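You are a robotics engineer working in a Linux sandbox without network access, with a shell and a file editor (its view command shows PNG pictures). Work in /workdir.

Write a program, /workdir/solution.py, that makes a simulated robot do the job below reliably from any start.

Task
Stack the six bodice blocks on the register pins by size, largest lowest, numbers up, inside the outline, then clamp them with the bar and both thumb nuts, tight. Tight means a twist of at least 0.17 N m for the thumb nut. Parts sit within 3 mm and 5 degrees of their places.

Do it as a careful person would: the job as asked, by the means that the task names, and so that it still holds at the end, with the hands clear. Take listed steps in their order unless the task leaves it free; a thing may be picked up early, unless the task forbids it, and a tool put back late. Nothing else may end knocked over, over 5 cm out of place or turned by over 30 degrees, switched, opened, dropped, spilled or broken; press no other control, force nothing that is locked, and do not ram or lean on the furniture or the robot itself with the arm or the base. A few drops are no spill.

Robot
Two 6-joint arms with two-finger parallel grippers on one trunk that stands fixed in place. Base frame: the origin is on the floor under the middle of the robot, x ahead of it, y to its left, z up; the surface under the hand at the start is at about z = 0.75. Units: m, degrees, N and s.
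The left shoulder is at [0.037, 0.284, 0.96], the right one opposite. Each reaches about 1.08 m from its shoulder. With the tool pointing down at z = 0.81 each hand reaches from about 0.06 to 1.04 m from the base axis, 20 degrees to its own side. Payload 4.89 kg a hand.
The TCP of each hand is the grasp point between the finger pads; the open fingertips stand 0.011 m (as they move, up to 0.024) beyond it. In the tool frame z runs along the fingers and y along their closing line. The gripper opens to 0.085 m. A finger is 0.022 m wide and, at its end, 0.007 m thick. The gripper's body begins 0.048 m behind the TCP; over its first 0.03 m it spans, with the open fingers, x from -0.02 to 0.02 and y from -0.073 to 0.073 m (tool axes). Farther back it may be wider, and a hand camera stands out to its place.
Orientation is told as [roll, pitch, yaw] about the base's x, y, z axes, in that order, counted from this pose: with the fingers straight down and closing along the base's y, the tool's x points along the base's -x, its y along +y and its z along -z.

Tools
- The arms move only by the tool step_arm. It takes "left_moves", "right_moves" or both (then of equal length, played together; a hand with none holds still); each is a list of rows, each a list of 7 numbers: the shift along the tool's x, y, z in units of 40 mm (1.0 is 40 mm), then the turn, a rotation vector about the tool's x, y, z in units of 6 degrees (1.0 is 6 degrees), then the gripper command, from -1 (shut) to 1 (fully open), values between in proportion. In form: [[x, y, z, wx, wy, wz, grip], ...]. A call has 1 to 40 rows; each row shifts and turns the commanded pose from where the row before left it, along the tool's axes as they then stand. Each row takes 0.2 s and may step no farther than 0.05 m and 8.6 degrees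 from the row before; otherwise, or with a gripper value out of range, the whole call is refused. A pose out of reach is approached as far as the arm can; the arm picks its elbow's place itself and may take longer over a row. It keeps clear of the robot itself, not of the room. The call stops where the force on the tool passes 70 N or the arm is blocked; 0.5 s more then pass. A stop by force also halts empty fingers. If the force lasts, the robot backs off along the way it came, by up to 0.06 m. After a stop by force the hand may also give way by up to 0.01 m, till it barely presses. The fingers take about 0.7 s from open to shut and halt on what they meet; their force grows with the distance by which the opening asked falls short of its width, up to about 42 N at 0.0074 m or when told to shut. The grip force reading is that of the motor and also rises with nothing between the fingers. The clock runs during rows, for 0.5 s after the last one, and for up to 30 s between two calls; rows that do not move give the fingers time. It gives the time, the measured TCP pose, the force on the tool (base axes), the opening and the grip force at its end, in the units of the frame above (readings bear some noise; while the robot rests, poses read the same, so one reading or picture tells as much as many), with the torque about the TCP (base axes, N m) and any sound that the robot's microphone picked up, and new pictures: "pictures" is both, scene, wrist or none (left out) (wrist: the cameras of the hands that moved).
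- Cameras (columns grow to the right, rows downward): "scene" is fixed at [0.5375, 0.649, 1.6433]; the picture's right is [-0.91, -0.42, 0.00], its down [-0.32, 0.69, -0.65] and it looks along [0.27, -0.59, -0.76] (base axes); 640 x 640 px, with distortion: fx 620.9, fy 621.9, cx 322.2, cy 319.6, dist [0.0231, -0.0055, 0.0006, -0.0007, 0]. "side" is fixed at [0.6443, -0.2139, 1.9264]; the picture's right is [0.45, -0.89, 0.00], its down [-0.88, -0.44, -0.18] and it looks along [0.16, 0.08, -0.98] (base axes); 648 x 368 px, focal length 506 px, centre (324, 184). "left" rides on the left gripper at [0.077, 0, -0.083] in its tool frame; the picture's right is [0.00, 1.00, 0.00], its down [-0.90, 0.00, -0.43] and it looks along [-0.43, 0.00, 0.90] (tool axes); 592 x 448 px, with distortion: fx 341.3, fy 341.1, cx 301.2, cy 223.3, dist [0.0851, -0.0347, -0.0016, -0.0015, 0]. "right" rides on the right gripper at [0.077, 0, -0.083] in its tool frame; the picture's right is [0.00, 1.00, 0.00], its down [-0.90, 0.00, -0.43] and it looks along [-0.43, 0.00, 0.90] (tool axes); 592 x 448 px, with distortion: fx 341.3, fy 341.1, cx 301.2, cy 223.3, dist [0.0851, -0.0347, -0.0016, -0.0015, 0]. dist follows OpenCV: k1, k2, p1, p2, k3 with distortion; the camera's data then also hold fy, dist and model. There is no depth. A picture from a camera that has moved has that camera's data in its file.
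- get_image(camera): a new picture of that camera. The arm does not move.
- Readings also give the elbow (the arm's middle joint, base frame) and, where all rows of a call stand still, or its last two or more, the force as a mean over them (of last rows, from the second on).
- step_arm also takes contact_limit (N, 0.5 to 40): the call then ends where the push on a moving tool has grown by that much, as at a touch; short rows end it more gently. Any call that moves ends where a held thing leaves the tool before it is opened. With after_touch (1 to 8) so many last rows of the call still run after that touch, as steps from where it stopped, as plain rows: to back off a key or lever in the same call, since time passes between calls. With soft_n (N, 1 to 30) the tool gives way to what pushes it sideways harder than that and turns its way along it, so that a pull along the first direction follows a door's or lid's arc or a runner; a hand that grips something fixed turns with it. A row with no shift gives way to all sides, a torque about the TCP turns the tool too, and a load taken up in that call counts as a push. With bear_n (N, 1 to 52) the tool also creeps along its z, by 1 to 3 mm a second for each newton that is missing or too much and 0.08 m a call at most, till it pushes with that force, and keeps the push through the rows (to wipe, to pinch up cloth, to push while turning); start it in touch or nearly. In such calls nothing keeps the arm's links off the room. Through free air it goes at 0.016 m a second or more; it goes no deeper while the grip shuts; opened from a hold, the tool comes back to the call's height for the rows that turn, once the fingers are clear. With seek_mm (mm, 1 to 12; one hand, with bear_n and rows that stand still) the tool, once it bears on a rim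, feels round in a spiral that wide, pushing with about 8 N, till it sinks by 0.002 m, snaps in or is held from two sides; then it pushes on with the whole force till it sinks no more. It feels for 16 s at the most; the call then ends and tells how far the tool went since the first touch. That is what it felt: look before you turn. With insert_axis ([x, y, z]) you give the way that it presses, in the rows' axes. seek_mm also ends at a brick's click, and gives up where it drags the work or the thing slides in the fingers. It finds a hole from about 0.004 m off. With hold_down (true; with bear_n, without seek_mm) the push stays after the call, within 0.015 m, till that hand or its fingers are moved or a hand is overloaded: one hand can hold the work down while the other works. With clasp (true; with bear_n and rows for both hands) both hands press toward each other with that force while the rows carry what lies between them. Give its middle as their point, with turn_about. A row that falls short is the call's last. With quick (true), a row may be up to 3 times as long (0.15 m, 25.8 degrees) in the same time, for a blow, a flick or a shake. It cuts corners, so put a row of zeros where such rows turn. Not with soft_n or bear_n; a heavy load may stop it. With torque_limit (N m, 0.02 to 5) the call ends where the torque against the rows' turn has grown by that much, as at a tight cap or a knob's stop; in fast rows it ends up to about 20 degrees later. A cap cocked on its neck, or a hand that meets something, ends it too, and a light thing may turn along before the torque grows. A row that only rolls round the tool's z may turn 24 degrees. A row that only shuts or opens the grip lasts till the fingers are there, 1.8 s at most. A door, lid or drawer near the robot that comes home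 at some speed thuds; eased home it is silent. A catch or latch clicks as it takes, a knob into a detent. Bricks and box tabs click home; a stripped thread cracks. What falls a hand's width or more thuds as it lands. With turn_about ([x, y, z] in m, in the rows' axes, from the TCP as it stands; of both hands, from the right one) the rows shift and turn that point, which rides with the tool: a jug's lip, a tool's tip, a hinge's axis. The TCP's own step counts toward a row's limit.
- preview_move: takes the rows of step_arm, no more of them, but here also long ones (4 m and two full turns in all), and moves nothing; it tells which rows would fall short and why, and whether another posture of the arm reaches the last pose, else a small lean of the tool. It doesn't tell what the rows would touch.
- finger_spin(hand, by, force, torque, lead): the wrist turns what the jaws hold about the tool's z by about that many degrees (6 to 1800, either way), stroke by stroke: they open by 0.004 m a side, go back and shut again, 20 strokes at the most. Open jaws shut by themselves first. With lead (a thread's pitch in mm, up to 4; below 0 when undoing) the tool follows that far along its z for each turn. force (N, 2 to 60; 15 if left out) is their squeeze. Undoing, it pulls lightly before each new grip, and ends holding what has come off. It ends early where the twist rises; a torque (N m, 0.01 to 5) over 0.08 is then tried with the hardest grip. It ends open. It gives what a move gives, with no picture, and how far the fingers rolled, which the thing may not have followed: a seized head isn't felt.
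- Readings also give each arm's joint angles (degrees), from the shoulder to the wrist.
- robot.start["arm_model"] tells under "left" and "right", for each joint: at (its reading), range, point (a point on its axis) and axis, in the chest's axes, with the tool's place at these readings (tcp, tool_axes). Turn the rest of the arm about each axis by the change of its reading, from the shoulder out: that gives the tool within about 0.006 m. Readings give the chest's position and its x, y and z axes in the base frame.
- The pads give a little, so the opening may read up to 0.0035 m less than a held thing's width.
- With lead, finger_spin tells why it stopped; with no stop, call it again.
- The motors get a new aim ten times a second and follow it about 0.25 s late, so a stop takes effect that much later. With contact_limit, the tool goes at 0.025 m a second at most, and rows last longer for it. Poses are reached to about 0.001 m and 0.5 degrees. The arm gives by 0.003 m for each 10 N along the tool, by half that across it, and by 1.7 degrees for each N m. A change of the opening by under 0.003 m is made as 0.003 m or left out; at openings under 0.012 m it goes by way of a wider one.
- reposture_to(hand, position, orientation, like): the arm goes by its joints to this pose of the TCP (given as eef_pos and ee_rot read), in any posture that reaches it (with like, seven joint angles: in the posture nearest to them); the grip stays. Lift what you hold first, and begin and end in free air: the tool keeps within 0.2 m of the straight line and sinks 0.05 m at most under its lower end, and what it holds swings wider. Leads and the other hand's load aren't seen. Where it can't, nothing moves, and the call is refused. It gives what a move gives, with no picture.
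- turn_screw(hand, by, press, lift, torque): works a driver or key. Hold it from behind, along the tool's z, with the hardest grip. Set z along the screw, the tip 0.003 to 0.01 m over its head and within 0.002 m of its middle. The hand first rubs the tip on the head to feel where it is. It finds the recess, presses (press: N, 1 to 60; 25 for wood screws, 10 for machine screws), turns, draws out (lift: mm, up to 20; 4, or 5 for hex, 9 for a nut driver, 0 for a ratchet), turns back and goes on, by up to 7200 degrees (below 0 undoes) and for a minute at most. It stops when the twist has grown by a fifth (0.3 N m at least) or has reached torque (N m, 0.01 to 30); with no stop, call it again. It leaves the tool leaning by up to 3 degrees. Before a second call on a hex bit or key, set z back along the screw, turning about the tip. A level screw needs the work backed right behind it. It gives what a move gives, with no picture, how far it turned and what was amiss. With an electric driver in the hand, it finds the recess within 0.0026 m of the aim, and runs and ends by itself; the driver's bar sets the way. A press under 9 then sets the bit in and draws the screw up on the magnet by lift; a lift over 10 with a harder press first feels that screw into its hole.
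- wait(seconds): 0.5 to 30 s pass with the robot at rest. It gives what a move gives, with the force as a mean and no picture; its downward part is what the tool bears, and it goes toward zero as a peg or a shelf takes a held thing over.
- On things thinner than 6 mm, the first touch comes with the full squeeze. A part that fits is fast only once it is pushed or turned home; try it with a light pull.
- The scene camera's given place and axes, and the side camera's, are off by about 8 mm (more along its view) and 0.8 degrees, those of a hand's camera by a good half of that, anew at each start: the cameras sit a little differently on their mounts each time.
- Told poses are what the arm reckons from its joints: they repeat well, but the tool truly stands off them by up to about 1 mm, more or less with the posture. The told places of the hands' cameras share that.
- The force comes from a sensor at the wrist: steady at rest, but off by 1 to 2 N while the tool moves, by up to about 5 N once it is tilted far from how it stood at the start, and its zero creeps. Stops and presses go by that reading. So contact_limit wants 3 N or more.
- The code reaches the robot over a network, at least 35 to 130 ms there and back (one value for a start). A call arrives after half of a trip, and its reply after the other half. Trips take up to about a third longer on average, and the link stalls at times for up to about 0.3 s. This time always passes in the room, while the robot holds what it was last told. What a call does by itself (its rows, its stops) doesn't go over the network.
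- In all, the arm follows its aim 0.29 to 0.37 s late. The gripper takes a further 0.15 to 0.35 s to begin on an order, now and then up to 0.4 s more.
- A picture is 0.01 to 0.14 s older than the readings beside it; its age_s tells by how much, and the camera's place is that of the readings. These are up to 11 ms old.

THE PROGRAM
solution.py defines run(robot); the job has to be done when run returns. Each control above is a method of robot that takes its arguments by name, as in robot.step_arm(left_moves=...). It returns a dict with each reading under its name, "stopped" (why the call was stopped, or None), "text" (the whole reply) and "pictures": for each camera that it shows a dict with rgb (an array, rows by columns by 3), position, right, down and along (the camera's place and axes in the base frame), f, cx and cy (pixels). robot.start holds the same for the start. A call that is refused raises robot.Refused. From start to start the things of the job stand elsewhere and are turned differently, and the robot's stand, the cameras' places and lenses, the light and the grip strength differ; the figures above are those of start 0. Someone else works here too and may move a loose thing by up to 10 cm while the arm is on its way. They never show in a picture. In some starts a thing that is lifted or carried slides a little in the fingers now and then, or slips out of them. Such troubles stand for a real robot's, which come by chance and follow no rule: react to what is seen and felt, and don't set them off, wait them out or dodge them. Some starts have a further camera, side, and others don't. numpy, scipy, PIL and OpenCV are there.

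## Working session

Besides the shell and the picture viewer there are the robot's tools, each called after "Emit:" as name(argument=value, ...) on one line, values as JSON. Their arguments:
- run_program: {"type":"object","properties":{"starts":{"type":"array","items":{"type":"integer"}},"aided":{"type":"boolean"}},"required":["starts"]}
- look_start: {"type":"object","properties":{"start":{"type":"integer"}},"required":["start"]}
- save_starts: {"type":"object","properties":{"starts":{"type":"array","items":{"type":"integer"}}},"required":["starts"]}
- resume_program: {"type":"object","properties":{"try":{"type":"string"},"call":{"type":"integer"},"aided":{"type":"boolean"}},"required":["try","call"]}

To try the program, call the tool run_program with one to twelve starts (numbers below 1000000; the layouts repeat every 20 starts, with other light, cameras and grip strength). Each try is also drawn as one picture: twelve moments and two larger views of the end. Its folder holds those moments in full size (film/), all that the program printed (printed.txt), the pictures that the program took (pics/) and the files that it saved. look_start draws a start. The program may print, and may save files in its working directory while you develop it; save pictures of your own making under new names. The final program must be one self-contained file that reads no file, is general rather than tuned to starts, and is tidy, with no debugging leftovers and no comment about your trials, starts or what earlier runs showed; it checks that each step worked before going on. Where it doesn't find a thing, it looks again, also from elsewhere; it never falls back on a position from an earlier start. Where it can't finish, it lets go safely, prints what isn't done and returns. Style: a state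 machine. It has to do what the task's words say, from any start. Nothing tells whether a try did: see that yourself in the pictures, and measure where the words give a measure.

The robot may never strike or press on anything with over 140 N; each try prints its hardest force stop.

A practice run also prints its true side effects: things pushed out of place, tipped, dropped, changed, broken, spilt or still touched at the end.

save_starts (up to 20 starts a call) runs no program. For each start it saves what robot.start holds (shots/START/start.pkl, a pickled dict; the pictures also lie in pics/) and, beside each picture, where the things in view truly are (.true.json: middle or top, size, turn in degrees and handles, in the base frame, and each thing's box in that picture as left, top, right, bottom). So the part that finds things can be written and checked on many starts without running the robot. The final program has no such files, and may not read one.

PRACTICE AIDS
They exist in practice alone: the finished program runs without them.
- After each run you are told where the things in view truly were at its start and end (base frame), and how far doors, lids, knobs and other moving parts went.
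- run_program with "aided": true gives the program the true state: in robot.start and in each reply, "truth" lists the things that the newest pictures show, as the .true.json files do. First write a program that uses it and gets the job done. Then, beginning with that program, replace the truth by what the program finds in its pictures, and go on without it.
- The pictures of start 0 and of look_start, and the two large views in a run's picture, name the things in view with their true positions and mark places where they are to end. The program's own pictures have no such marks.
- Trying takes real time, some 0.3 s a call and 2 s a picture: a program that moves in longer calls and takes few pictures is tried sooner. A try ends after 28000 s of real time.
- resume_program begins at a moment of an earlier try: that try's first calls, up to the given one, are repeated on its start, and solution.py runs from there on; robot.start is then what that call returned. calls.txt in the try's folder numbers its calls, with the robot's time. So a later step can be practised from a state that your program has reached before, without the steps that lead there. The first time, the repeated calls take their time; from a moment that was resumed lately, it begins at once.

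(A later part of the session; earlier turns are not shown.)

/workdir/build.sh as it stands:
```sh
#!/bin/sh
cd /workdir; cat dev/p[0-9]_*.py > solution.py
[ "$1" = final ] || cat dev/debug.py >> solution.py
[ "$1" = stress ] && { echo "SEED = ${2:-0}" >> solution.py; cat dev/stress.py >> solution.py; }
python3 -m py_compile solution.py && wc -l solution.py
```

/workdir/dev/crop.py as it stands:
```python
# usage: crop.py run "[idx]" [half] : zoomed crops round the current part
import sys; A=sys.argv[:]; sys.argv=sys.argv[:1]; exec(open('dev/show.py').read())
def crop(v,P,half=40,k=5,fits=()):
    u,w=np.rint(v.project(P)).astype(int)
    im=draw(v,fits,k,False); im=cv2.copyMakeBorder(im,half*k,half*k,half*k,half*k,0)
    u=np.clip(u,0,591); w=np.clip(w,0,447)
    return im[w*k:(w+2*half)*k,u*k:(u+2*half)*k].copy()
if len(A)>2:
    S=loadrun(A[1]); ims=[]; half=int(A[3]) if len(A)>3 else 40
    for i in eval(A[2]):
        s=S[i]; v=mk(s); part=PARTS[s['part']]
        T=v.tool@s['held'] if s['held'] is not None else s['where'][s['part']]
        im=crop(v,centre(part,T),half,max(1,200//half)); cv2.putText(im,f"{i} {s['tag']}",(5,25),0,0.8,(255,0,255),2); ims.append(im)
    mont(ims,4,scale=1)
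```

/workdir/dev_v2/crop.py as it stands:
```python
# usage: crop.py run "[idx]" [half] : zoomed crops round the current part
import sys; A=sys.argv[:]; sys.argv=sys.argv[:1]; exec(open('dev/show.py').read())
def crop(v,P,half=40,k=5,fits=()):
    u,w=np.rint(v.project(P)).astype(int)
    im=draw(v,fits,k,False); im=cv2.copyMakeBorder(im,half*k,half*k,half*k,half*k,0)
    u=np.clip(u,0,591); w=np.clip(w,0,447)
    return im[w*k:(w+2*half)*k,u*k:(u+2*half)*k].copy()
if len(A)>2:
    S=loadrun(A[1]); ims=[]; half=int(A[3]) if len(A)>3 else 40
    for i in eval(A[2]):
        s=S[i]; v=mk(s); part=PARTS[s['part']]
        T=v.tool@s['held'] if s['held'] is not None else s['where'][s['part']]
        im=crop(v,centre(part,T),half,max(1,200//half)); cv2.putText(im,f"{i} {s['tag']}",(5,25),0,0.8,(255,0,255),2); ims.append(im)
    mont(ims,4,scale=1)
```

```bash
cd /workdir && cat dev/debug.py dev/stress.py dev/brief.py dev/show.py dev/resume.py; nproc; df -h /workdir | tail -1
```

```text
# ---- development hooks (not part of the final program) ----
import pickle, time, traceback
np.set_printoptions(suppress=True, linewidth=200)
_log = open("log.txt", "w")
def L(*a): print(*a, file=_log, flush=True)
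def ps(T): return f"{(T[:3,3]*1000).round(1)} yaw {yaw_of(T):.1f} tilt {tilt_of(T):.1f}"
def tool_rpy(T): return Rotation.from_matrix((T @ TOOL_DOWN)[:3, :3]).as_euler('xyz', degrees=True)
import warnings; warnings.filterwarnings('ignore', 'Gimbal')
def d6(A, B): return (difference(A, B) * np.r_[[1000]*3, [57.3]*3]).round(1)
SHOTS = []; CALLS = [0]; JOB = [None]; STATE = ['']; DEPTH = [0]
_note = Arm.note
def note(self, reply):
    _note(self, reply); CALLS[0] += reply is not self.robot.start
Arm.note = note
_move = Arm.move
def move(self, goal, step=0.04, rest=0, **o):
    r = _move(self, goal, step, rest, **o)
    if r or step < 0.006 or distance(self.tool, goal)[0] > 0.004:
        R = self.reply; s = self.side
        L(f"    #{CALLS[0]} {s[0]} t{R['clock']:.0f} to {(goal[:3,3]*1000).round(1)} el {self.joints(goal)[1]:.0f} err {d6(self.tool, goal)} F {R[s+'_contact_force']} w {self.opening} g {R[s+'_grip_force']} {o.get('contact_limit','')} {(r or '')[11:75]}")
    return r
Arm.move = move
_seek = Arm.seek
def seek(self, force):
    a = self.tool; r = _seek(self, force); L(f"    #{CALLS[0]} SEEK {r} t{self.reply['clock']:.0f} went {d6(self.tool, a)} {(self.reply['stopped'] or 'None')[28:110]}"); return r
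Arm.seek = seek
_look = Arm.view
def look(self):
    v = _look(self); v.n = len(SHOTS)
    pic = dict(self.reply["pictures"][self.side]); pic['rgb'] = cv2.imencode('.jpg', v.rgb, [cv2.IMWRITE_JPEG_QUALITY, 97, cv2.IMWRITE_JPEG_SAMPLING_FACTOR, cv2.IMWRITE_JPEG_SAMPLING_FACTOR_444])[1]
    j = JOB[0]
    SHOTS.append(dict(pic=pic, tool=v.tool, w=v.opening, mount=self.mount, side=self.side, tag=STATE[0], where={p.name: T for p, T in j.scene.where.items()}, held=j.held, part=j.part and j.part.name, placed=[p.name for p in j.scene.placed], truth=self.reply.get('truth'), boards=list(j.scene.boards)))
    return v
Arm.view = look
def _wrapfit(name):
    f = globals()[name]
    def g(*a, **k):
        DEPTH[0] += 1
        try: r = f(*a, **k)
        finally: DEPTH[0] -= 1
        if not DEPTH[0]:
            views = [x for x in a if isinstance(x, list) and x and isinstance(x[0], View)]
            ns = [v.n for v in views[0]] if views else ''
            if isinstance(r, Fit):
                T0 = a[1][0] if name == 'best_fit' else a[1] if name == 'fit' else r.pose
                if r.part is not BOARD and (STATE[0] != 'find' or name != 'fit'): L(f"    {name} {r.part.name} {ns} sup {r.support:.2f} h {r.holes:.2f} w {r.worst:.2f} vis {r.in_sight:.2f} {ps(r.pose)} d {d6(r.pose, T0)}")
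            elif isinstance(r, dict): L(f"    search {ns}", *[f"\n       {p.name} {ps(T)}" for p, T in r.items()])
            else: L(f"    {name} {ns} none")
        return r
    globals()[name] = g
for _n in ('fit', 'best_fit', 'fit_nut', 'search'): _wrapfit(_n)
_cal = calibrate
def calibrate(views, mount):
    m = _cal(views, mount); L("    calibrated", m is not None and d6(m, mount)); return m
def _wrapstate(name):
    f = getattr(Job, name)
    def g(self):
        STATE[0] = name; t = time.process_time()
        L(f"{name.upper()} {self.part and self.part.name} #{CALLS[0]} t{self.arm.reply['clock']:.0f}")
        try: r = f(self)
        except Exception as e: L("  !!", repr(e)); raise
        if name == 'find' and r is State.PICK:
            p = self.plan; tool = self.scene.where[self.part] @ p.grip.tool
            L(f"    plan {p.arm.side} rpy {tool_rpy(tool).round()} grip {tool_rpy(p.grip.tool).round()} {(p.grip.tool[:3,3]*1000).round(1)} joints {np.round(p.arm.joints(tool))} rest {p.rest is not None and ps(p.rest)} cpu {time.process_time()-t:.1f}")
        if time.process_time() - t > 8: L(f"    cpu {time.process_time()-t:.1f}")
        return r
    setattr(Job, name, g)
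for _n in ('survey', 'find', 'drag', 'pick', 'align', 'insert', 'hand_over', 'set_down', 'check', 'press', 'tighten', 'recover', 'finish'): _wrapstate(_n)
def run(robot):
    spin = robot.finger_spin
    def finger_spin(**k):
        r = spin(**k); h = k['hand']; L("    spin", k['by'], k['torque'], 't', r['clock'], r[h+'_eef_pos'], r[h+'_ee_rot'], r.get('fingers rolled'), r.get('strokes'), r['stopped'], r.get('sound', '')); return r
    robot.finger_spin = finger_spin
    JOB[0] = Job(robot)
    try: JOB[0].run()
    except Exception: L(traceback.format_exc()); print(traceback.format_exc()[-600:])
    finally: pickle.dump(SHOTS, open('shots.pkl', 'wb'))

# ---- practice only: drops each part once on purpose, and leaves out the tightening ----
_rng = [None]; _plan = {}; _legs = Counter()
_go = Arm.go
def go(self, goal, step=0.04, rest=0, **o):
    j = JOB[0]
    if _rng[0] is None: _rng[0] = np.random.default_rng(int(abs(self.robot.start['pictures']['left']['f']) * 1000) + SEED)
    r = _rng[0]
    if j.held is not None and STATE[0] == 'align' and self is j.arm and gap(self.aim, goal) > 0.03:
        leg = _plan.setdefault(j.part, r.choice([1, 2], p=[0.7, 0.3])); _legs[j.part] += 1
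        if _legs[j.part] == leg:
            rows = self.rows(goal, step); k = int(r.integers(0, len(rows))); width = j.plan.grip.width
            grip = 2 * min(FULL_OPENING, width + r.uniform(2, 12) * MM) / FULL_OPENING - 1
            spin = np.r_[0, 0, 0, np.radians(r.uniform(-4, 4, 3))]
            rows = [(c, -1) for c in rows[:k]] + [(c + spin * (i > 0), grip) for i, c in enumerate((rows + [np.zeros(6)] * 3)[k:k + 3])]
            rows = [[*(c[:3] / 0.04).tolist(), *(np.degrees(c[3:]) / 6 * min(1, 8.4 / max(1e-9, np.degrees(np.linalg.norm(c[3:]))))).tolist(), float(g)] for c, g in rows]
            self.note(self.robot.step_arm(**{f"{self.side}_moves": rows})); self.sync()
            self.send([np.zeros(6)] * 4)
            L(f"  DROP {j.part.name} #{CALLS[0]} leg {leg} row {k} at {(self.tool[:3,3]*1000).round()} w {self.opening}")
            raise Setback("dropped on purpose")
    return _go(self, goal, step, rest, **o)
Arm.go = go
def tighten(self):
    self.proofs[self.part] = 2; return State.CHOOSE
Job.tighten = tighten
# usage: brief.py prefix : one line for each drop and what followed
import sys,glob,re
for d in sorted(glob.glob(f'runs/{sys.argv[1]}*')):
    Ls=open(d+'/log.txt').read().split('\n'); out=[]; cur=None; part=None; last=''
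    print('==',d[5:],open(d+'/printed.txt').read().strip().split('\n')[-1][:60])
    for n,l in enumerate(Ls,1):
        m=re.match(r'([A-Z_]+) (.*) #(\d+) t(\d+)',l)
        if m:
            if m[2]!=part and cur is not None: print('  ',' '.join(cur)); cur=None
            part=m[2]
            if cur is not None and m[1]!='RECOVER': cur.append(m[1][:2] if m[1] not in('PRESS',) else 'PRESS')
        if l.startswith('  DROP') or 'left the tool' in l and '!!' in l:
            if cur is None: cur=[f'{n}:{part}']
            cur.append('<drop>' if 'DROP' in l else '<SLIP>')
        elif '!!' in l and 'on purpose' not in l:
            if cur is None: cur=[f'{n}:{part}']
            cur.append('!'+l[14:60].replace('the ','')+'!')
        m=re.match(r'    (best_fit|fit|fit_nut) .* sup (\S+) .*? (\[[^\]]*\]) yaw \S+ tilt (\S+)',l)
        if m: last=f"({float(m[4]):.0f}deg z{float(m[3].strip('[]').split()[2]):.0f})"
        if cur is not None and l.startswith('    plan'): cur.append(last+('rest' if 'rest [' in l else ''))
        if cur is not None and l.startswith('    search') : cur.append('sweep')
        if 'Traceback' in l: print('   TRACEBACK',n)
    if cur: print('  ',' '.join(cur))
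# usage: show.py run_dir "[idx]" [scale] [overlay]
import sys
exec(open('dev/lib.py').read())
PARTS={p.name:p for p in [PLATE]+LAYERS+NUTS}
def loadrun(d):
    S=pickle.load(open(d+'/shots.pkl','rb'))
    return S
def mk(s):
    pic=dict(s['pic']); pic['rgb']=cv2.imdecode(pic['rgb'],1)
    v=View(pic,s['tool'],s['w'],s['mount']); v.s=s; return v
if __name__=='__main__' and len(sys.argv)>2:
    S=loadrun(sys.argv[1]); ims=[]
    for i in eval(sys.argv[2]):
        v=mk(S[i]); s=S[i]; fits=[]
        if len(sys.argv)>4:
            nx=S[min(i+int(sys.argv[4]),len(S)-1)]
            if s['held'] is not None: fits.append((PARTS[s['part']],v.tool@(nx['held'] if nx['held'] is not None else s['held'])))
            elif s['part'] in nx['where']: fits.append((PARTS[s['part']],nx['where'][s['part']]))
        im=draw(v,fits,2,False); cv2.putText(im,f"{i} {s['tag']} {s['part']}",(10,40),0,1.3,(255,0,255),3); ims.append(im)
    sc=float(sys.argv[3]) if len(sys.argv)>3 else 0.8
    mont(ims,min(len(ims),max(1,int(1800/(592*sc)))),scale=sc/2)
class FArm(Arm):
    def __init__(self,side):
        self.side=side; self.sign=1 if side=='left' else -1
        st=pickle.load(open('shots/0/start.pkl','rb')); self.root=np.add(st["chest position"], st["arm_model"][side]["point"][0])
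def scene_at(S,i):
    sc=Scene(); sc.where={PARTS[n]:T for n,T in S[i]['where'].items()}; sc.placed=[PARTS[n] for n in S[i]['placed']]
    first=next(s for s in S if s['tag']=='find')
    sc.homes={PARTS[n]:pose([*T[:2,3],PARTS[n].usual_z],(0,0,yaw_of(T))) for n,T in first['where'].items() if PARTS[n] in LAYERS}
    sc.boards=S[i].get('boards')
    if not sc.boards:
        sc.boards=[]; mounts={}; V=[]
        for s in S:
            if s['tag']!='survey': mounts.setdefault(s['side'],s['mount'])
        for k in list(range(6))+list(range(13,19)):
            v=mk(S[k]); v.set_mount(mounts.get(S[k]['side'],S[k]['mount'])); V.append(v)
        sc.note_boards(V)
    return sc
def replan(run,idx,T=None):
    S=loadrun(run); sc=scene_at(S,idx[0]); part=PARTS[S[idx[0]]['part']]; V=[mk(S[i]) for i in idx]
    t=time.time(); ok=sc.recognise(part,V); f=fit(part,sc.where[part],V,(1,1,1),3); print(run[5:],idx[0],part.name,ok,ps(sc.where[part]),'score %.2f %.1fs'%(f.score,time.time()-t))
    if T is not None: sc.where[part]=T
    T=sc.where[part]; t=time.time()
    P=Planner(sc,part,[FArm('left'),FArm('right')],[]); p=P.plan(T) if ok else None
    if p: print('     plan %.1fs'%(time.time()-t), p.arm.side,'cost %.0f'%p.grip.cost,'grip',tool_rpy(p.grip.tool).round(),(p.grip.tool[:3,3]*1000).round(1),'tool',tool_rpy(T@p.grip.tool).round(),*([ps(p.rest),tool_rpy(p.rest@p.grip.tool).round()] if p.rest is not None else []))
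    elif ok:
        w=P.way_out(T,[]); print('     drag %.1fs'%(time.time()-t), w and (w[0].side,(w[2]*1000).round()))
    return sc,P,p,V
def finds(run,only_after_drop=True):
    """first picture indices of the close views of each FIND"""
    import re; out=[]; armed=not only_after_drop; state=''
    for l in open(run+'/log.txt'):
        if 'DROP' in l or ('left the tool' in l and '!!' in l): armed=True
        m=re.match(r'([A-Z_]+) ',l)
        if m: state=m[1]; new=True
        if state=='CHECK' and only_after_drop: armed=False
        m=re.match(r'    (best_fit|fit|fit_nut) [a-z0-9 ]*(\[[0-9, ]*\])',l)
        if m and state=='FIND' and new and armed: out.append(eval(m[2])); new=False
    return out
# usage: resume.py RUN shot_index [stop_after_part_name] : solution.py that goes on from that picture's knowledge
import sys,os; A=sys.argv[:]; sys.argv=sys.argv[:1]; exec(open('dev/show.py').read())
S=loadrun(A[1]); i=int(A[2]); sc=scene_at(S,i)
os.system('./build.sh')
mounts={s['side']:s['mount'].tolist() for s in S[:i+1]}
first=next(s for s in S if s['tag']=='find'); 
for s in S[i:]: mounts.setdefault(s['side'],s['mount'].tolist())
last={}
for s in S:
    if s['tag']!='survey': last.setdefault(s['side'],s['mount'].tolist())
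for side in ('left','right'):
    if side not in last:
        V=[mk(s) for s in S if s['tag']=='survey' and s['side']==side][:13]
        last[side]=calibrate(V,V[0].s['mount']).tolist()
code=f'''
_PARTS = {{p.name: p for p in [PLATE] + LAYERS + NUTS}}
_MOUNTS = {last!r}
def _init(self, robot, side):
    self.robot, self.side = robot, side
    self.sign = 1 if side == "left" else -1
    self.root = np.array({{'left': {FArm('left').root.tolist()}, 'right': {FArm('right').root.tolist()}}}[side])
    self.note(robot.start); self.aim, self.jaw = self.tool, self.opening; self.mount = np.array(_MOUNTS[side])
Arm.__init__ = _init
def _survey(self):
    sc = self.scene
    sc.where = {{_PARTS[n]: np.array(T) for n, T in { {p.name:T.tolist() for p,T in sc.where.items()} !r}.items()}}
    sc.homes = {{_PARTS[n]: np.array(T) for n, T in { {p.name:T.tolist() for p,T in sc.homes.items()} !r}.items()}}
    sc.boards = [np.array(T) for T in {[T.tolist() for T in sc.boards]!r}]
    sc.placed = [_PARTS[n] for n in {[p.name for p in sc.placed]!r}]
    for nut in NUTS: self.proofs[nut] = int(nut in sc.placed)
    self.arms.sort(key=lambda a: gap(a.tool, pose(a.root + [0.42, 0.08 * a.sign, 0.1])), reverse=True)
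    return State.CHOOSE
Job.survey = _survey
_choose = Job.choose
def choose(self):
    if _PARTS.get({(A[3] if len(A)>3 else '')!r}) in self.scene.placed: return State.END
    return _choose(self)
Job.choose = choose
'''
open('solution.py','a').write(code)
2
/dev/vda        252G  2.8G   79G   4% /
```

```bash
cd /workdir && rm -rf dev_v3 && cp -r dev dev_v3 && ./build.sh stress 1
```

```text
1790 solution.py
```

Emit:
run_program(starts=[207,209,215,218])

```text
start 207: the program ran to its end; ended at 2044 s after 794 calls; force stops 0; side effects: none; picture: runs/028_start207/film.png
truly, at the start (base frame, m): register plate middle [0.69, 0.09, 0.785], turned -90.0 degrees; bodice block middle [0.692, 0.313, 0.77], turned -96.0 degrees; bodice block middle [0.679, -0.05, 0.77], turned -92.0 degrees; bodice block middle [0.687, 0.224, 0.77], turned -92.0 degrees; bodice block middle [0.677, -0.234, 0.77], turned -91.0 degrees; bodice block middle [0.695, 0.409, 0.77], turned -91.0 degrees; bodice block middle [0.676, -0.138, 0.77], turned -87.0 degrees; clamp bar middle [0.583, 0.28, 0.771], turned -3.0 degrees; thumb nut middle [0.545, 0.129, 0.757], turned -127.0 degrees; thumb nut middle [0.527, -0.173, 0.757], turned 133.0 degrees; binding reel middle [0.691, -0.342, 0.786], turned 0.0 degrees; bar parts board middle [0.66, 0.316, 0.758], turned -93.0 degrees; binding reel middle [0.691, -0.396, 0.786], turned 0.0 degrees; binding reel middle [0.691, -0.45, 0.786], turned 0.0 degrees; top rail middle [0.588, -0.425, 0.772], turned -90.0 degrees; binding reel middle [0.691, -0.504, 0.786], turned 0.0 degrees
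truly, at the end (base frame, m): register plate middle [0.691, 0.089, 0.785], turned -89.0 degrees; bodice block middle [0.699, 0.089, 0.769], turned -89.0 degrees; bodice block middle [0.698, 0.09, 0.775], turned -89.0 degrees; bodice block middle [0.698, 0.091, 0.781], turned -89.0 degrees; bodice block middle [0.697, 0.092, 0.787], turned -89.0 degrees; bodice block middle [0.696, 0.092, 0.793], turned -89.0 degrees; bodice block middle [0.695, 0.093, 0.799], turned -89.0 degrees; clamp bar middle [0.687, 0.099, 0.806], turned -89.0 degrees; thumb nut middle [0.661, 0.099, 0.823], turned 137.0 degrees; thumb nut middle [0.715, 0.1, 0.823], turned -16.0 degrees; top rail middle [0.588, -0.425, 0.772], turned -90.0 degrees; end knob middle [0.588, -0.568, 0.769], turned -90.0 degrees; binding reel middle [0.691, -0.504, 0.786], turned 0.0 degrees; binding reel middle [0.691, -0.45, 0.786], turned 0.0 degrees; binding reel middle [0.691, -0.558, 0.786], turned 0.0 degrees; reel parts board middle [0.648, -0.45, 0.758], turned -90.0 degrees
align: dropped on purpose
align: dropped on purpose
align: dropped on purpose
align: dropped on purpose
align: dropped on purpose
align: dropped on purpose
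align: dropped on purpose
align: dropped on purpose
align: dropped on purpose
Done: the stack is clamped and both nuts are tight.

start 209: the program ran to its end; ended at 921 s after 396 calls; force stops 0; side effects: none; picture: runs/028_start209/film.png
truly, at the start (base frame, m): register plate middle [0.783, 0.242, 0.785], turned -93.0 degrees; bodice block middle [0.776, 0.472, 0.77], turned -95.0 degrees; bodice block middle [0.779, 0.1, 0.77], turned -92.0 degrees; bodice block middle [0.773, 0.384, 0.77], turned -91.0 degrees; bodice block middle [0.777, -0.084, 0.77], turned -91.0 degrees; bodice block middle [0.776, 0.569, 0.77], turned -90.0 degrees; bodice block middle [0.776, 0.012, 0.77], turned -87.0 degrees; clamp bar middle [0.668, 0.436, 0.771], turned -2.0 degrees; thumb nut middle [0.675, 0.14, 0.766], turned 97.0 degrees; thumb nut middle [0.621, 0.045, 0.757], turned 139.0 degrees; bar parts board middle [0.744, 0.474, 0.758], turned -92.0 degrees; top rail middle [0.688, -0.275, 0.772], turned -90.0 degrees; binding reel middle [0.791, -0.192, 0.786], turned 0.0 degrees; nut parts board middle [0.748, 0.008, 0.758], turned -90.0 degrees; binding reel middle [0.791, -0.246, 0.786], turned 0.0 degrees; reel parts board middle [0.748, -0.3, 0.758], turned -90.0 degrees
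truly, at the end (base frame, m): register plate middle [0.783, 0.242, 0.785], turned -93.0 degrees; bodice block middle [0.791, 0.241, 0.769], turned -93.0 degrees; bodice block middle [0.791, 0.242, 0.775], turned -93.0 degrees; bodice block middle [0.789, 0.243, 0.781], turned -93.0 degrees; bodice block middle [0.763, -0.039, 0.762], turned -78.0 degrees; bodice block middle [0.776, 0.569, 0.77], turned -90.0 degrees; bodice block middle [0.775, 0.014, 0.77], turned -84.0 degrees; clamp bar middle [0.668, 0.437, 0.771], turned -2.0 degrees; thumb nut middle [0.675, 0.14, 0.766], turned 97.0 degrees; thumb nut middle [0.621, 0.045, 0.757], turned 139.0 degrees; end knob middle [0.688, -0.418, 0.769], turned -90.0 degrees; bar parts board middle [0.744, 0.474, 0.758], turned -92.0 degrees; top rail middle [0.688, -0.275, 0.772], turned -90.0 degrees; binding reel middle [0.791, -0.408, 0.786], turned 0.0 degrees; binding reel middle [0.791, -0.354, 0.786], turned 0.0 degrees; reel rack base middle [0.8, -0.585, 0.767], turned -90.0 degrees
align: dropped on purpose
align: dropped on purpose
align: dropped on purpose
align: dropped on purpose
pick: the block 12 is not where it was
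drag: there is no way to take the block 12
drag: there is no way to take the block 12
Not done: the block 12 is not in place; the block 10 is not in place; the block 8 is not in place; the clamp bar is not in place; the first thumb nut is not in place; the second thumb nut is not in place; the first thumb nut is not tight; the second thumb nut is not tight

start 215: the program ran to its end; ended at 1456 s after 605 calls; force stops 0; side effects: none; picture: runs/028_start215/film.png
truly, at the start (base frame, m): register plate middle [0.791, 0.238, 0.785], turned 86.0 degrees; bodice block middle [0.832, 0.467, 0.77], turned -95.0 degrees; bodice block middle [0.829, 0.1, 0.77], turned -92.0 degrees; bodice block middle [0.829, 0.378, 0.77], turned -91.0 degrees; bodice block middle [0.827, -0.084, 0.77], turned -91.0 degrees; bodice block middle [0.831, 0.563, 0.77], turned -90.0 degrees; bodice block middle [0.826, 0.012, 0.77], turned -87.0 degrees; clamp bar middle [0.724, 0.431, 0.771], turned -2.0 degrees; thumb nut middle [0.685, 0.033, 0.761], turned -69.0 degrees; thumb nut middle [0.741, -0.057, 0.766], turned -94.0 degrees; top rail middle [0.738, -0.275, 0.772], turned -90.0 degrees; binding reel middle [0.841, -0.246, 0.786], turned 0.0 degrees; binding reel middle [0.841, -0.192, 0.786], turned 0.0 degrees; binding reel middle [0.841, -0.3, 0.786], turned 0.0 degrees; reel parts board middle [0.798, -0.3, 0.758], turned -90.0 degrees; binding reel middle [0.841, -0.354, 0.786], turned 0.0 degrees
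truly, at the end (base frame, m): register plate middle [0.791, 0.237, 0.785], turned 86.0 degrees; bodice block middle [0.782, 0.238, 0.769], turned 85.0 degrees; bodice block middle [0.783, 0.237, 0.775], turned 85.0 degrees; bodice block middle [0.784, 0.236, 0.781], turned 86.0 degrees; bodice block middle [0.785, 0.235, 0.787], turned 85.0 degrees; bodice block middle [0.785, 0.235, 0.793], turned 86.0 degrees; bodice block middle [0.785, 0.234, 0.799], turned 85.0 degrees; clamp bar middle [0.793, 0.227, 0.806], turned -94.0 degrees; thumb nut middle [0.82, 0.225, 0.823], turned -107.0 degrees; thumb nut middle [0.766, 0.229, 0.823], turned -51.0 degrees; end knob middle [0.738, -0.418, 0.769], turned -90.0 degrees; bar parts board middle [0.8, 0.469, 0.758], turned -92.0 degrees; top rail middle [0.738, -0.275, 0.772], turned -90.0 degrees
align: dropped on purpose
align: dropped on purpose
align: dropped on purpose
pick: the fingers met something beside the block 14
align: dropped on purpose
align: dropped on purpose
align: dropped on purpose
align: dropped on purpose
align: dropped on purpose
pick: the second thumb nut is not where it was
align: dropped on purpose
Done: the stack is clamped and both nuts are tight.

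start 218: the program ran to its end; ended at 2266 s after 937 calls; force stops 0; side effects: none; picture: runs/028_start218/film.png
truly, at the start (base frame, m): register plate middle [0.79, 0.14, 0.785], turned -90.0 degrees; bodice block middle [0.797, 0.367, 0.77], turned -96.0 degrees; bodice block middle [0.779, 0.0, 0.77], turned -92.0 degrees; bodice block middle [0.791, 0.279, 0.77], turned -92.0 degrees; bodice block middle [0.777, -0.184, 0.77], turned -91.0 degrees; bodice block middle [0.799, 0.463, 0.77], turned -91.0 degrees; bodice block middle [0.776, -0.088, 0.77], turned -87.0 degrees; clamp bar middle [0.688, 0.334, 0.771], turned -3.0 degrees; thumb nut middle [0.641, 0.174, 0.757], turned -34.0 degrees; thumb nut middle [0.623, -0.094, 0.757], turned 66.0 degrees; binding reel middle [0.791, -0.292, 0.786], turned 0.0 degrees; top rail middle [0.688, -0.375, 0.772], turned -90.0 degrees; binding reel middle [0.791, -0.346, 0.786], turned 0.0 degrees; nut parts board middle [0.748, -0.092, 0.758], turned -90.0 degrees; binding reel middle [0.791, -0.4, 0.786], turned 0.0 degrees; reel parts board middle [0.748, -0.4, 0.758], turned -90.0 degrees
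truly, at the end (base frame, m): register plate middle [0.79, 0.14, 0.785], turned -90.0 degrees; bodice block middle [0.797, 0.14, 0.769], turned -90.0 degrees; bodice block middle [0.797, 0.14, 0.775], turned -90.0 degrees; bodice block middle [0.797, 0.141, 0.781], turned -90.0 degrees; bodice block middle [0.797, 0.142, 0.787], turned -90.0 degrees; bodice block middle [0.795, 0.143, 0.793], turned -90.0 degrees; bodice block middle [0.795, 0.144, 0.799], turned -90.0 degrees; clamp bar middle [0.804, 0.061, 0.758], turned -178.0 degrees; thumb nut middle [0.641, 0.174, 0.757], turned -34.0 degrees; thumb nut middle [0.623, -0.094, 0.757], turned 66.0 degrees; end knob middle [0.688, -0.518, 0.769], turned -90.0 degrees; top rail middle [0.688, -0.375, 0.772], turned -90.0 degrees; binding reel middle [0.791, -0.508, 0.786], turned 0.0 degrees; binding reel middle [0.791, -0.454, 0.786], turned 0.0 degrees; reel parts board middle [0.748, -0.4, 0.758], turned -90.0 degrees; binding reel middle [0.791, -0.4, 0.786], turned 0.0 degrees
align: dropped on purpose
align: dropped on purpose
align: dropped on purpose
align: dropped on purpose
align: dropped on purpose
pick: the block 10 is not where it was
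align: dropped on purpose
pick: the fingers missed the block 8
align: dropped on purpose
pick: the clamp bar is not where it was
Not done: the clamp bar is not in place; the first thumb nut is not in place; the second thumb nut is not in place; the first thumb nut is not tight; the second thumb nut is not tight
```

```bash
cd /workdir && rm -rf runs/028*/pics && python3 dev/brief.py 028
```

```text
== 028_start207 Done: the stack is clamped and both nuts are tight.
   23:block 18 <drop> FI (11deg z769) PI AL IN CH
   57:block 16 <drop> FI sweep sweep FI (11deg z773) PI AL IN CH
   108:block 14 <drop> FI sweep sweep FI (13deg z774) PI AL IN CH
   159:block 12 <drop> FI (13deg z771) PI AL IN CH
   197:block 10 <drop> FI (167deg z763) PI HA SE FI (0deg z773) PI AL IN CH
   250:block 8 <drop> FI DR FI DR FI DR FI DR FI DR FI DR FI DR FI (25deg z770) PI AL SE FI (0deg z774) PI AL IN CH
   338:clamp bar <drop> FI (4deg z774) PI AL IN CH
   372:first thumb nut <drop> FI DR FI DR FI DR FI DR FI DR FI DR FI DR FI DR FI DR FI DR FI (178deg z751)rest PI SE FI (91deg z771) PI AL AL IN CH
   477:second thumb nut <drop> FI (4deg z774) PI AL IN CH
== 028_start209 Not done: the block 12 is not in place; the block 10 is not 
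   23:block 18 <drop> FI DR FI (0deg z772) PI AL IN CH
   64:block 16 <drop> FI (11deg z772) PI AL IN CH
   97:block 14 <drop> FI (10deg z771) PI AL IN CH
   131:block 12 <drop> FI (23deg z778) PI !block 12 is not where it was')! FI DR FI DR FI DR FI DR FI DR FI DR FI DR FI DR !there is no way to take block 12')! FI DR FI DR FI DR FI DR FI DR FI DR FI DR !there is no way to take block 12')! FI DR FI DR FI DR FI
== 028_start215 Done: the stack is clamped and both nuts are tight.
   23:block 18 <drop> FI (4deg z777) PI AL IN CH
   58:block 16 <drop> FI (1deg z773) PI AL IN CH
   101:block 14 <drop> FI (166deg z764) PI !fingers met something beside block 14'! FI (166deg z765) PI HA SE FI (0deg z779) PI AL IN CH
   161:block 12 <drop> FI (8deg z772) PI AL IN CH PRESS CH
   204:block 10 <drop> FI (15deg z776) PI AL IN CH
   239:block 8 <drop> FI DR FI (11deg z769) PI AL IN CH
   278:clamp bar <drop> FI (30deg z760) PI AL IN CH
   313:first thumb nut <drop> FI DR FI DR FI (180deg z751)rest PI SE FI (91deg z771) PI AL sweep AL IN CH
   376:second thumb nut !second thumb nut is not where it was')! FI (2deg z774) PI AL <drop> FI (4deg z774) PI AL IN CH
== 028_start218 Not done: the clamp bar is not in place; the first thumb nut
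   23:block 18 <drop> FI (14deg z769) PI AL IN CH
   58:block 16 <drop> FI DR FI (0deg z772) PI AL IN CH
   97:block 14 <drop> FI (12deg z773) PI AL IN CH
   130:block 12 <drop> FI (1deg z779) PI AL IN CH
   165:block 10 <drop> FI (13deg z773) PI !block 10 is not where it was')! FI (1deg z764) PI AL IN CH
   207:block 8 <drop> FI DR FI DR FI sweep sweep FI sweep sweep FI sweep sweep FI sweep sweep FI DR FI DR FI DR FI (25deg z770) PI AL SE FI (25deg z769) PI AL SE FI (25deg z770) PI AL SE FI (28deg z770) PI AL SE FI (23deg z770) PI !fingers missed block 8')! FI (175deg z757) PI HA SE FI (1deg z773) PI AL IN CH
   406:clamp bar <drop> FI sweep sweep FI sweep sweep FI sweep sweep FI sweep sweep FI sweep sweep FI sweep sweep FI sweep sweep FI sweep sweep FI sweep sweep FI sweep sweep FI sweep sweep FI sweep sweep FI sweep sweep FI sweep sweep FI sweep sweep FI sweep sweep FI sweep sweep FI (38deg z773) PI !clamp bar is not where it was')! FI sweep sweep FI
```

```bash
cd /workdir && sed -n 131,215p runs/028_start209/log.txt | cut -c1-200
```

```text
  DROP block 12 #193 leg 1 row 1 at [800.  62. 883.] w 0.0
  !! Setback('dropped on purpose')
RECOVER block 12 #193 t419
FIND block 12 #194 t421
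    best_fit block 12 [79, 80, 81] sup 0.14 h 0.01 w 0.14 vis 1.00 [783.5  69.7 771.9] yaw -81.0 tilt 6.8 d [ 0.7  0.1 -0.7  5.1  1.5  5.9]
    best_fit block 12 [79, 80, 81] sup 0.46 h 0.33 w 0.39 vis 1.00 [769.   19.2 771.2] yaw -84.1 tilt 9.8 d [-0.5 -0.1  1.2 -6.3 -2.3  0.7]
    best_fit block 12 [79, 80, 81] sup 0.62 h 0.86 w 0.60 vis 1.00 [778.1 -10.8 778.4] yaw -97.9 tilt 23.3 d [-2.2  1.3  4.5 14.9  1.1 -0.9]
    plan left rpy [16.  3. -6.] grip [-7.  0. 90.] [  5.4 -22.4  13.2] joints [-27.  43.  76.  21.   1.] rest False cpu 3.8
PICK block 12 #198 t429
    fit block 12 [82, 83] sup 0.47 h 0.42 w 0.07 vis 1.00 [778.6 -10.8 777.5] yaw -97.9 tilt 23.2 d [ 0.5  0.  -0.9 -0.1 -0.2 -0.1]
  !! Setback('the block 12 is not where it was')
RECOVER block 12 #202 t441
FIND block 12 #204 t444
    best_fit block 12 [84, 85, 86] sup 0.18 h 0.24 w 0.16 vis 1.00 [779.2 -10.4 775.7] yaw -99.9 tilt 20.0 d [ 0.8 -0.1 -1.6 -2.4  1.1 -0.5]
    best_fit block 12 [84, 85, 86] sup 0.78 h 0.74 w 0.75 vis 1.00 [754.8 -33.  765.1] yaw -77.4 tilt 0.2 d [-0.   0.  -0.1 -0.2 -0.1 -0. ]
DRAG block 12 #208 t452
    #212 l t465 to [765.6 -38.7 782.8] el 52 err [ 0.3  0.   6.2  0.2 -0.2  0.2] F [0.3, 0.2, 0.9] w 0.0 g 18.4 4 row 9 (left hand): the force on the tool changed by as much as w
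    #213 l t467 to [748.2 -56.4 789. ] el 54 err [ 2.6  0.9 -0.1  0.   0.1 -0. ] F [2.4, 4.0, 7.5] w 0.0 g 22.6  
    #214 l t468 to [750.8 -55.5 808.9] el 52 err [-1.8 -0.9 -4.  -0.  -0.1  0. ] F [0.3, 0.1, 0.0] w 0.0 g 19.1  
    #215 l t470 to [750.8 -55.5 885. ] el 48 err [-2.  -1.1 -4.3  0.   0.   0. ] F [0.3, 0.0, 0.3] w 0.0 g 18.8  
FIND block 12 #215 t470
    best_fit block 12 [87, 88, 89] sup 0.17 h 0.29 w 0.15 vis 1.00 [738.6 -51.  764.1] yaw -79.7 tilt 7.0 d [ 0.3 -0.4 -0.6  2.3  1.5 -1.6]
    best_fit block 12 [87, 88, 89] sup 0.79 h 0.78 w 0.78 vis 1.00 [754.9 -33.  765. ] yaw -77.4 tilt 0.4 d [-0.   0.   0.  -0.1  0.   0. ]
DRAG block 12 #219 t478
    #223 l t491 to [765.6 -38.8 782.6] el 52 err [-0.4 -0.2  6.4 -0.1  0.1  0. ] F [0.4, 0.2, 1.4] w 0.0 g 27.1 4 row 10 (left hand): the force on the tool changed by as much as 
    #224 l t495 to [810.2 -39.  789. ] el 38 err [-0.9  0.6 -0.1 -0.   0.1 -0.1] F [-3.5, 0.2, 6.4] w 0.0 g 23.0  
FIND block 12 #226 t498
    best_fit block 12 [90, 91, 92] sup 0.24 h 0.06 w 0.22 vis 1.00 [800.1 -32.  765.8] yaw -78.5 tilt 0.8 d [-0.1  0.2  0.5  0.3 -0.6  0.3]
    best_fit block 12 [90, 91, 92] sup 0.76 h 0.73 w 0.72 vis 1.00 [755.  -33.2 764.8] yaw -77.3 tilt 0.5 d [-0.1 -0.   0.   0.  -0.1  0. ]
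DRAG block 12 #230 t506
    #234 l t519 to [765.7 -38.8 782.5] el 52 err [-0.1  0.   6.6  0.   0.  -0.1] F [0.1, 0.3, 1.0] w 0.0 g 23.0 4 row 10 (left hand): the force on the tool changed by as much as 
    #235 l t522 to [765.6 -63.8 789.1] el 47 err [ 0.7 -0.3 -0.2  0.1 -0.1  0. ] F [-0.3, 3.1, 5.1] w 0.0 g 23.3  
FIND block 12 #237 t524
    best_fit block 12 [93, 94, 95] sup 0.16 h 0.19 w 0.15 vis 1.00 [758.  -58.6 764.1] yaw -76.1 tilt 5.5 d [ 0.7 -0.4  0.1 -3.1 -1.8  0.7]
    best_fit block 12 [93, 94, 95] sup 0.82 h 0.78 w 0.80 vis 1.00 [755.  -33.3 765. ] yaw -77.3 tilt 0.1 d [-0.   0.  -0.  -0.1 -0.  -0. ]
DRAG block 12 #241 t533
    #245 l t545 to [765.8 -39.  782.7] el 52 err [-0.6 -0.4  6.3 -0.  -0.1  0.1] F [0.1, 0.0, 0.9] w 0.0 g 24.7 4 row 9 (left hand): the force on the tool changed by as much as w
    #246 l t548 to [782.9 -57.1 789. ] el 44 err [ 0.7  0.7  0.   0.   0.1 -0. ] F [-1.9, 2.2, 5.5] w 0.0 g 22.8  
FIND block 12 #248 t550
    best_fit block 12 [96, 97, 98] sup 0.21 h 0.29 w 0.20 vis 1.00 [776.6 -49.2 764.4] yaw -76.9 tilt 2.3 d [ 2.4  0.5 -0.6  0.7  2.3 -0.4]
    best_fit block 12 [96, 97, 98] sup 0.81 h 0.79 w 0.81 vis 1.00 [755.4 -33.4 764.9] yaw -77.3 tilt 0.2 d [-0.   0.  -0.  -0.1 -0.   0.1]
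DRAG block 12 #252 t558
    #256 l t571 to [766.2 -39.1 782.6] el 52 err [-0.  -0.5  6.4 -0.1 -0.3  0.1] F [0.1, 0.5, 1.1] w 0.0 g 23.1 4 row 9 (left hand): the force on the tool changed by as much as w
    #257 l t575 to [721.2 -39.6 789. ] el 63 err [ 2.9 -0.2  0.1 -0.1 -0.3  0.1] F [5.0, -0.3, 7.8] w 0.0 g 23.3  
    #258 l t576 to [724.1 -39.8 809.1] el 62 err [-2.6 -0.5 -4.  -0.1  0.5 -0. ] F [0.3, 0.0, -0.2] w 0.0 g 23.8  
FIND block 12 #259 t578
    best_fit block 12 [99, 100, 101] sup 0.17 h 0.15 w 0.11 vis 1.00 [710.8 -36.1 768.7] yaw -74.4 tilt 23.7 d [ 1.2 -2.2  3.1 23.4  3.8  1.7]
    best_fit block 12 [99, 100, 101] sup 0.81 h 0.76 w 0.75 vis 1.00 [752.1 -33.4 765.2] yaw -77.4 tilt 0.5 d [-0.1  0.1  0.1 -0.1  0.  -0.1]
DRAG block 12 #263 t586
    #267 l t599 to [762.8 -39.1 782.8] el 53 err [ 0.3 -1.1  6.3  0.1  0.  -0. ] F [0.2, 0.0, 1.0] w 0.0 g 20.8 4 row 10 (left hand): the force on the tool changed by as much as 
    #268 l t601 to [745.4 -22.5 789.1] el 60 err [ 0.8 -0.8  0.  -0.2 -0.2  0.1] F [2.5, -4.0, 6.9] w 0.0 g 18.6  
    #269 l t602 to [746.2 -23.3 809.1] el 59 err [-1.4  1.  -3.7  0.   0.   0. ] F [0.0, 0.1, 0.0] w 0.0 g 19.5  
    #270 l t604 to [746.2 -23.3 885. ] el 55 err [-1.2  1.2 -3.9  0.   0.   0. ] F [0.5, 0.1, 0.0] w 0.0 g 19.1  
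FIND block 12 #270 t604
    best_fit block 12 [102, 103, 104] sup 0.16 h 0.29 w 0.14 vis 1.00 [734.1 -15.2 766.9] yaw -79.3 tilt 4.8 d [-0.1  0.4  0.3 -3.3  0.4 -0.1]
    best_fit block 12 [102, 103, 104] sup 0.80 h 0.78 w 0.75 vis 1.00 [752.2 -33.2 765. ] yaw -77.4 tilt 0.4 d [-0.  0.  0.  0. -0.  0.]
DRAG block 12 #274 t612
    #280 r t632 to [763.  -38.9 782.6] el 64 err [ 0.4 -0.3  6.6 -0.4 -0.  -0.2] F [-1.2, 0.1, 1.5] w 0.0 g 18.0 4 row 10 (right hand): the force on the tool changed by as much as
    #281 r t634 to [781.1 -21.5 789.2] el 57 err [ 0.2 -0.5 -0.2  0.   0.   0. ] F [-2.7, -2.9, 5.7] w 0.0 g 20.5  
FIND block 12 #283 t637
    best_fit block 12 [105, 106, 107] sup 0.18 h 0.28 w 0.17 vis 1.00 [769.3 -17.1 765.9] yaw -79.3 tilt 4.1 d [ 0.  -0.  -0.3 -0.7 -0.7 -0.7]
    best_fit block 12 [105, 106, 107] sup 0.82 h 0.71 w 0.78 vis 1.00 [752.5 -33.2 765.2] yaw -77.5 tilt 0.5 d [ 0.   0.  -0.   0.1  0.  -0. ]
DRAG block 12 #287 t645
  !! Setback('there is no way to take the block 12')
RECOVER block 12 #287 t645
FIND block 12 #287 t645
    best_fit block 12 [108, 109, 110] sup 0.78 h 0.68 w 0.68 vis 1.00 [752.  -33.2 765.2] yaw -77.5 tilt 0.5 d [ 0.  0. -0. -0. -0.  0.]
DRAG block 12 #290 t654
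    #294 r t664 to [762.8 -39.  782.9] el 64 err [-0.3  0.7  6.1  0.1 -0.2  0.1] F [-0.8, 0.3, 0.5] w 0.0 g 23.8 4 row 10 (right hand): the force on the tool changed by as much as
    #295 r t667 to [744.8 -56.  789. ] el 71 err [ 0.6  1.3  0.2  0.2 -0.3 -0. ] F [1.8, 3.1, 5.6] w 0.0 g 26.7  
FIND block 12 #297 t670
    best_fit block 12 [111, 112, 113] sup 0.16 h 0.34 w 0.15 vis 1.00 [736.5 -50.4 764.4] yaw -76.6 tilt 1.4 d [ 0.1 -0.3  0.2  0.4  0.5  0.3]
    best_fit block 12 [111, 112, 113] sup 0.76 h 0.66 w 0.62 vis 1.00 [752.  -33.2 765.2] yaw -77.6 tilt 0.3 d [-0.1 -0.   0.1  0.   0.  -0. ]
DRAG block 12 #301 t678
    #307 l t699 to [762.8 -39.  782.9] el 53 err [ 0.2 -0.3  6.   0.2  0.1  0.2] F [0.0, 0.2, 1.6] w 0.0 g 23.2 4 row 10 (left hand): the force on the tool changed by as much as 
    #308 l t703 to [808.  -39.3 788.9] el 38 err [-0.6  1.2  0.1 -0.   0.1  0. ] F [-2.1, -0.1, 3.1] w 0.0 g 25.2  
FIND block 12 #310 t706
    best_fit block 12 [114, 115, 116] sup 0.23 h 0.05 w 0.20 vis 1.00 [797.5 -32.7 764.3] yaw -79.0 tilt 4.1 d [ 0.1  0.1 -0.4 -1.1  0.2  0.4]
    best_fit block 12 [114, 115, 116] sup 0.75 h 0.78 w 0.70 vis 1.00 [752.4 -33.1 765.3] yaw -77.4 tilt 0.3 d [ 0.  0.  0. -0.  0.  0.]
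DRAG block 12 #314 t714
    #318 l t727 to [763.2 -38.8 783. ] el 53 err [-0.3 -1.1  6.2 -0.4 -0.2 -0.2] F [-0.6, 0.5, 2.5] w 0.0 g 24.6 4 row 9 (left hand): the force on the tool changed by as much as w
    #319 l t729 to [769.4 -64.  789.2] el 47 err [ 0.1  0.2 -0.4  0.3  0.2  0. ] F [-1.3, 3.2, 6.1] w 0.0 g 23.8  
FIND block 12 #321 t732
    best_fit block 12 [117, 118, 119] sup 0.21 h 0.21 w 0.20 vis 1.00 [759.4 -57.9 764.1] yaw -77.3 tilt 6.6 d [-0.   0.2 -0.  -1.5 -0.2 -0.3]
    best_fit block 12 [117, 118, 119] sup 0.81 h 0.81 w 0.80 vis 1.00 [752.4 -33.2 764.9] yaw -77.4 tilt 0.3 d [-0.   0.   0.  -0.1  0.  -0. ]
```

```bash
cd /workdir && python3 dev/multi.py 028_start209:79,80,82,84,85,86:765,-30,765 028_start218:$(grep -A3 -m1 'DROP clamp' runs/028_start218/log.txt >/dev/null; echo 0):804,61,758 80 2>&1 | tail -3; cat dev/multi.py
```

```text
    s=S[i]; v=mk(s); part=PARTS[s['part']]
                          ~~~~~^^^^^^^^^^^
KeyError: None
# usage: multi.py "run:idx[:x,y,z]" ... [half] : crops round the current part or a given place
import sys; B=sys.argv[1:]; sys.argv=sys.argv[:1]; exec(open('dev/crop.py').read())
half=int(B.pop()) if B[-1].isdigit() else 100; ims=[]; cache={}
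for b in B:
    run,idx,*p=b.split(':'); d=glob.glob(f'runs/{run}')[0] if '*' in run or '_' in run else None
    S=cache.setdefault(d,None) or loadrun(d); cache[d]=S
    for i in eval('['+idx+']'):
        s=S[i]; v=mk(s); part=PARTS[s['part']]
        if p: P=np.array(eval(p[0]))*MM
        else:
            nx=S[min(i+4,len(S)-1)]; P=centre(part,v.tool@s['held'] if s['held'] is not None else s['where'][s['part']])
        im=cv2.resize(crop(v,P,half,2),(420,420),interpolation=cv2.INTER_CUBIC); cv2.putText(im,f"{d[-3:]} {i} {s['tag']}",(5,25),0,0.8,(255,0,255),2); ims.append(im)
mont(ims,4,scale=1)
```

View /workdir/v/a.png

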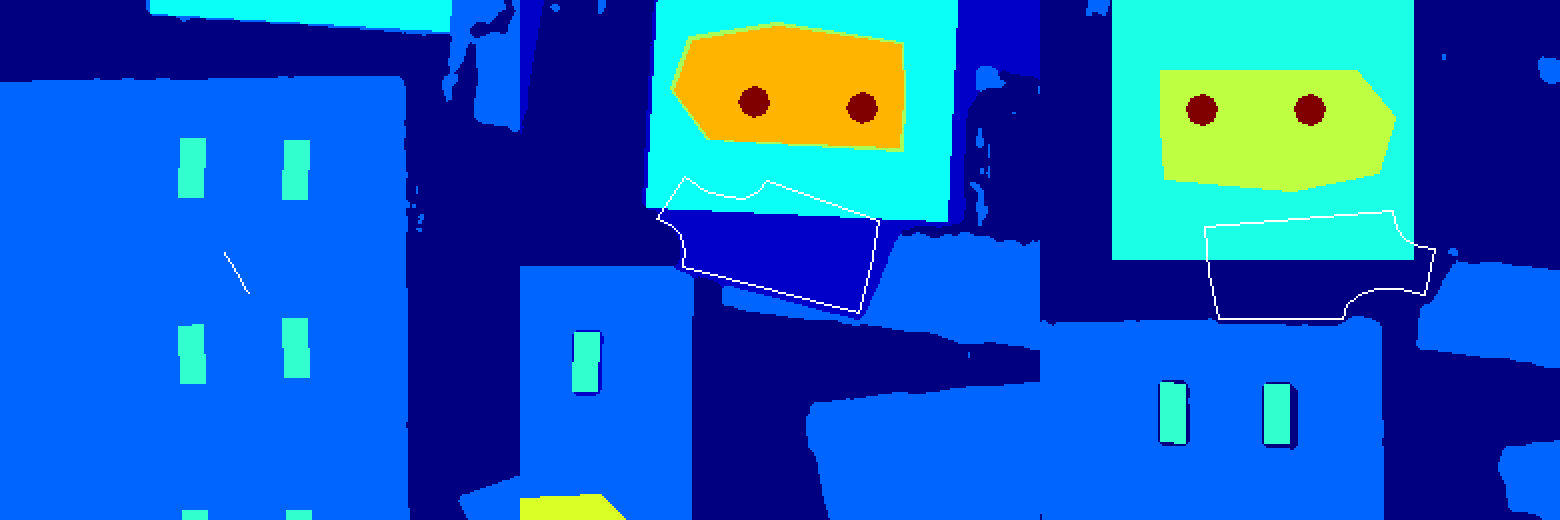

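```bash
cd /workdir && python3 dev/multi.py 028_start209:79,80,81,82,83,84,85,86:765,-30,765 110 2>&1 | tail -3
```

```text
(no output)
```

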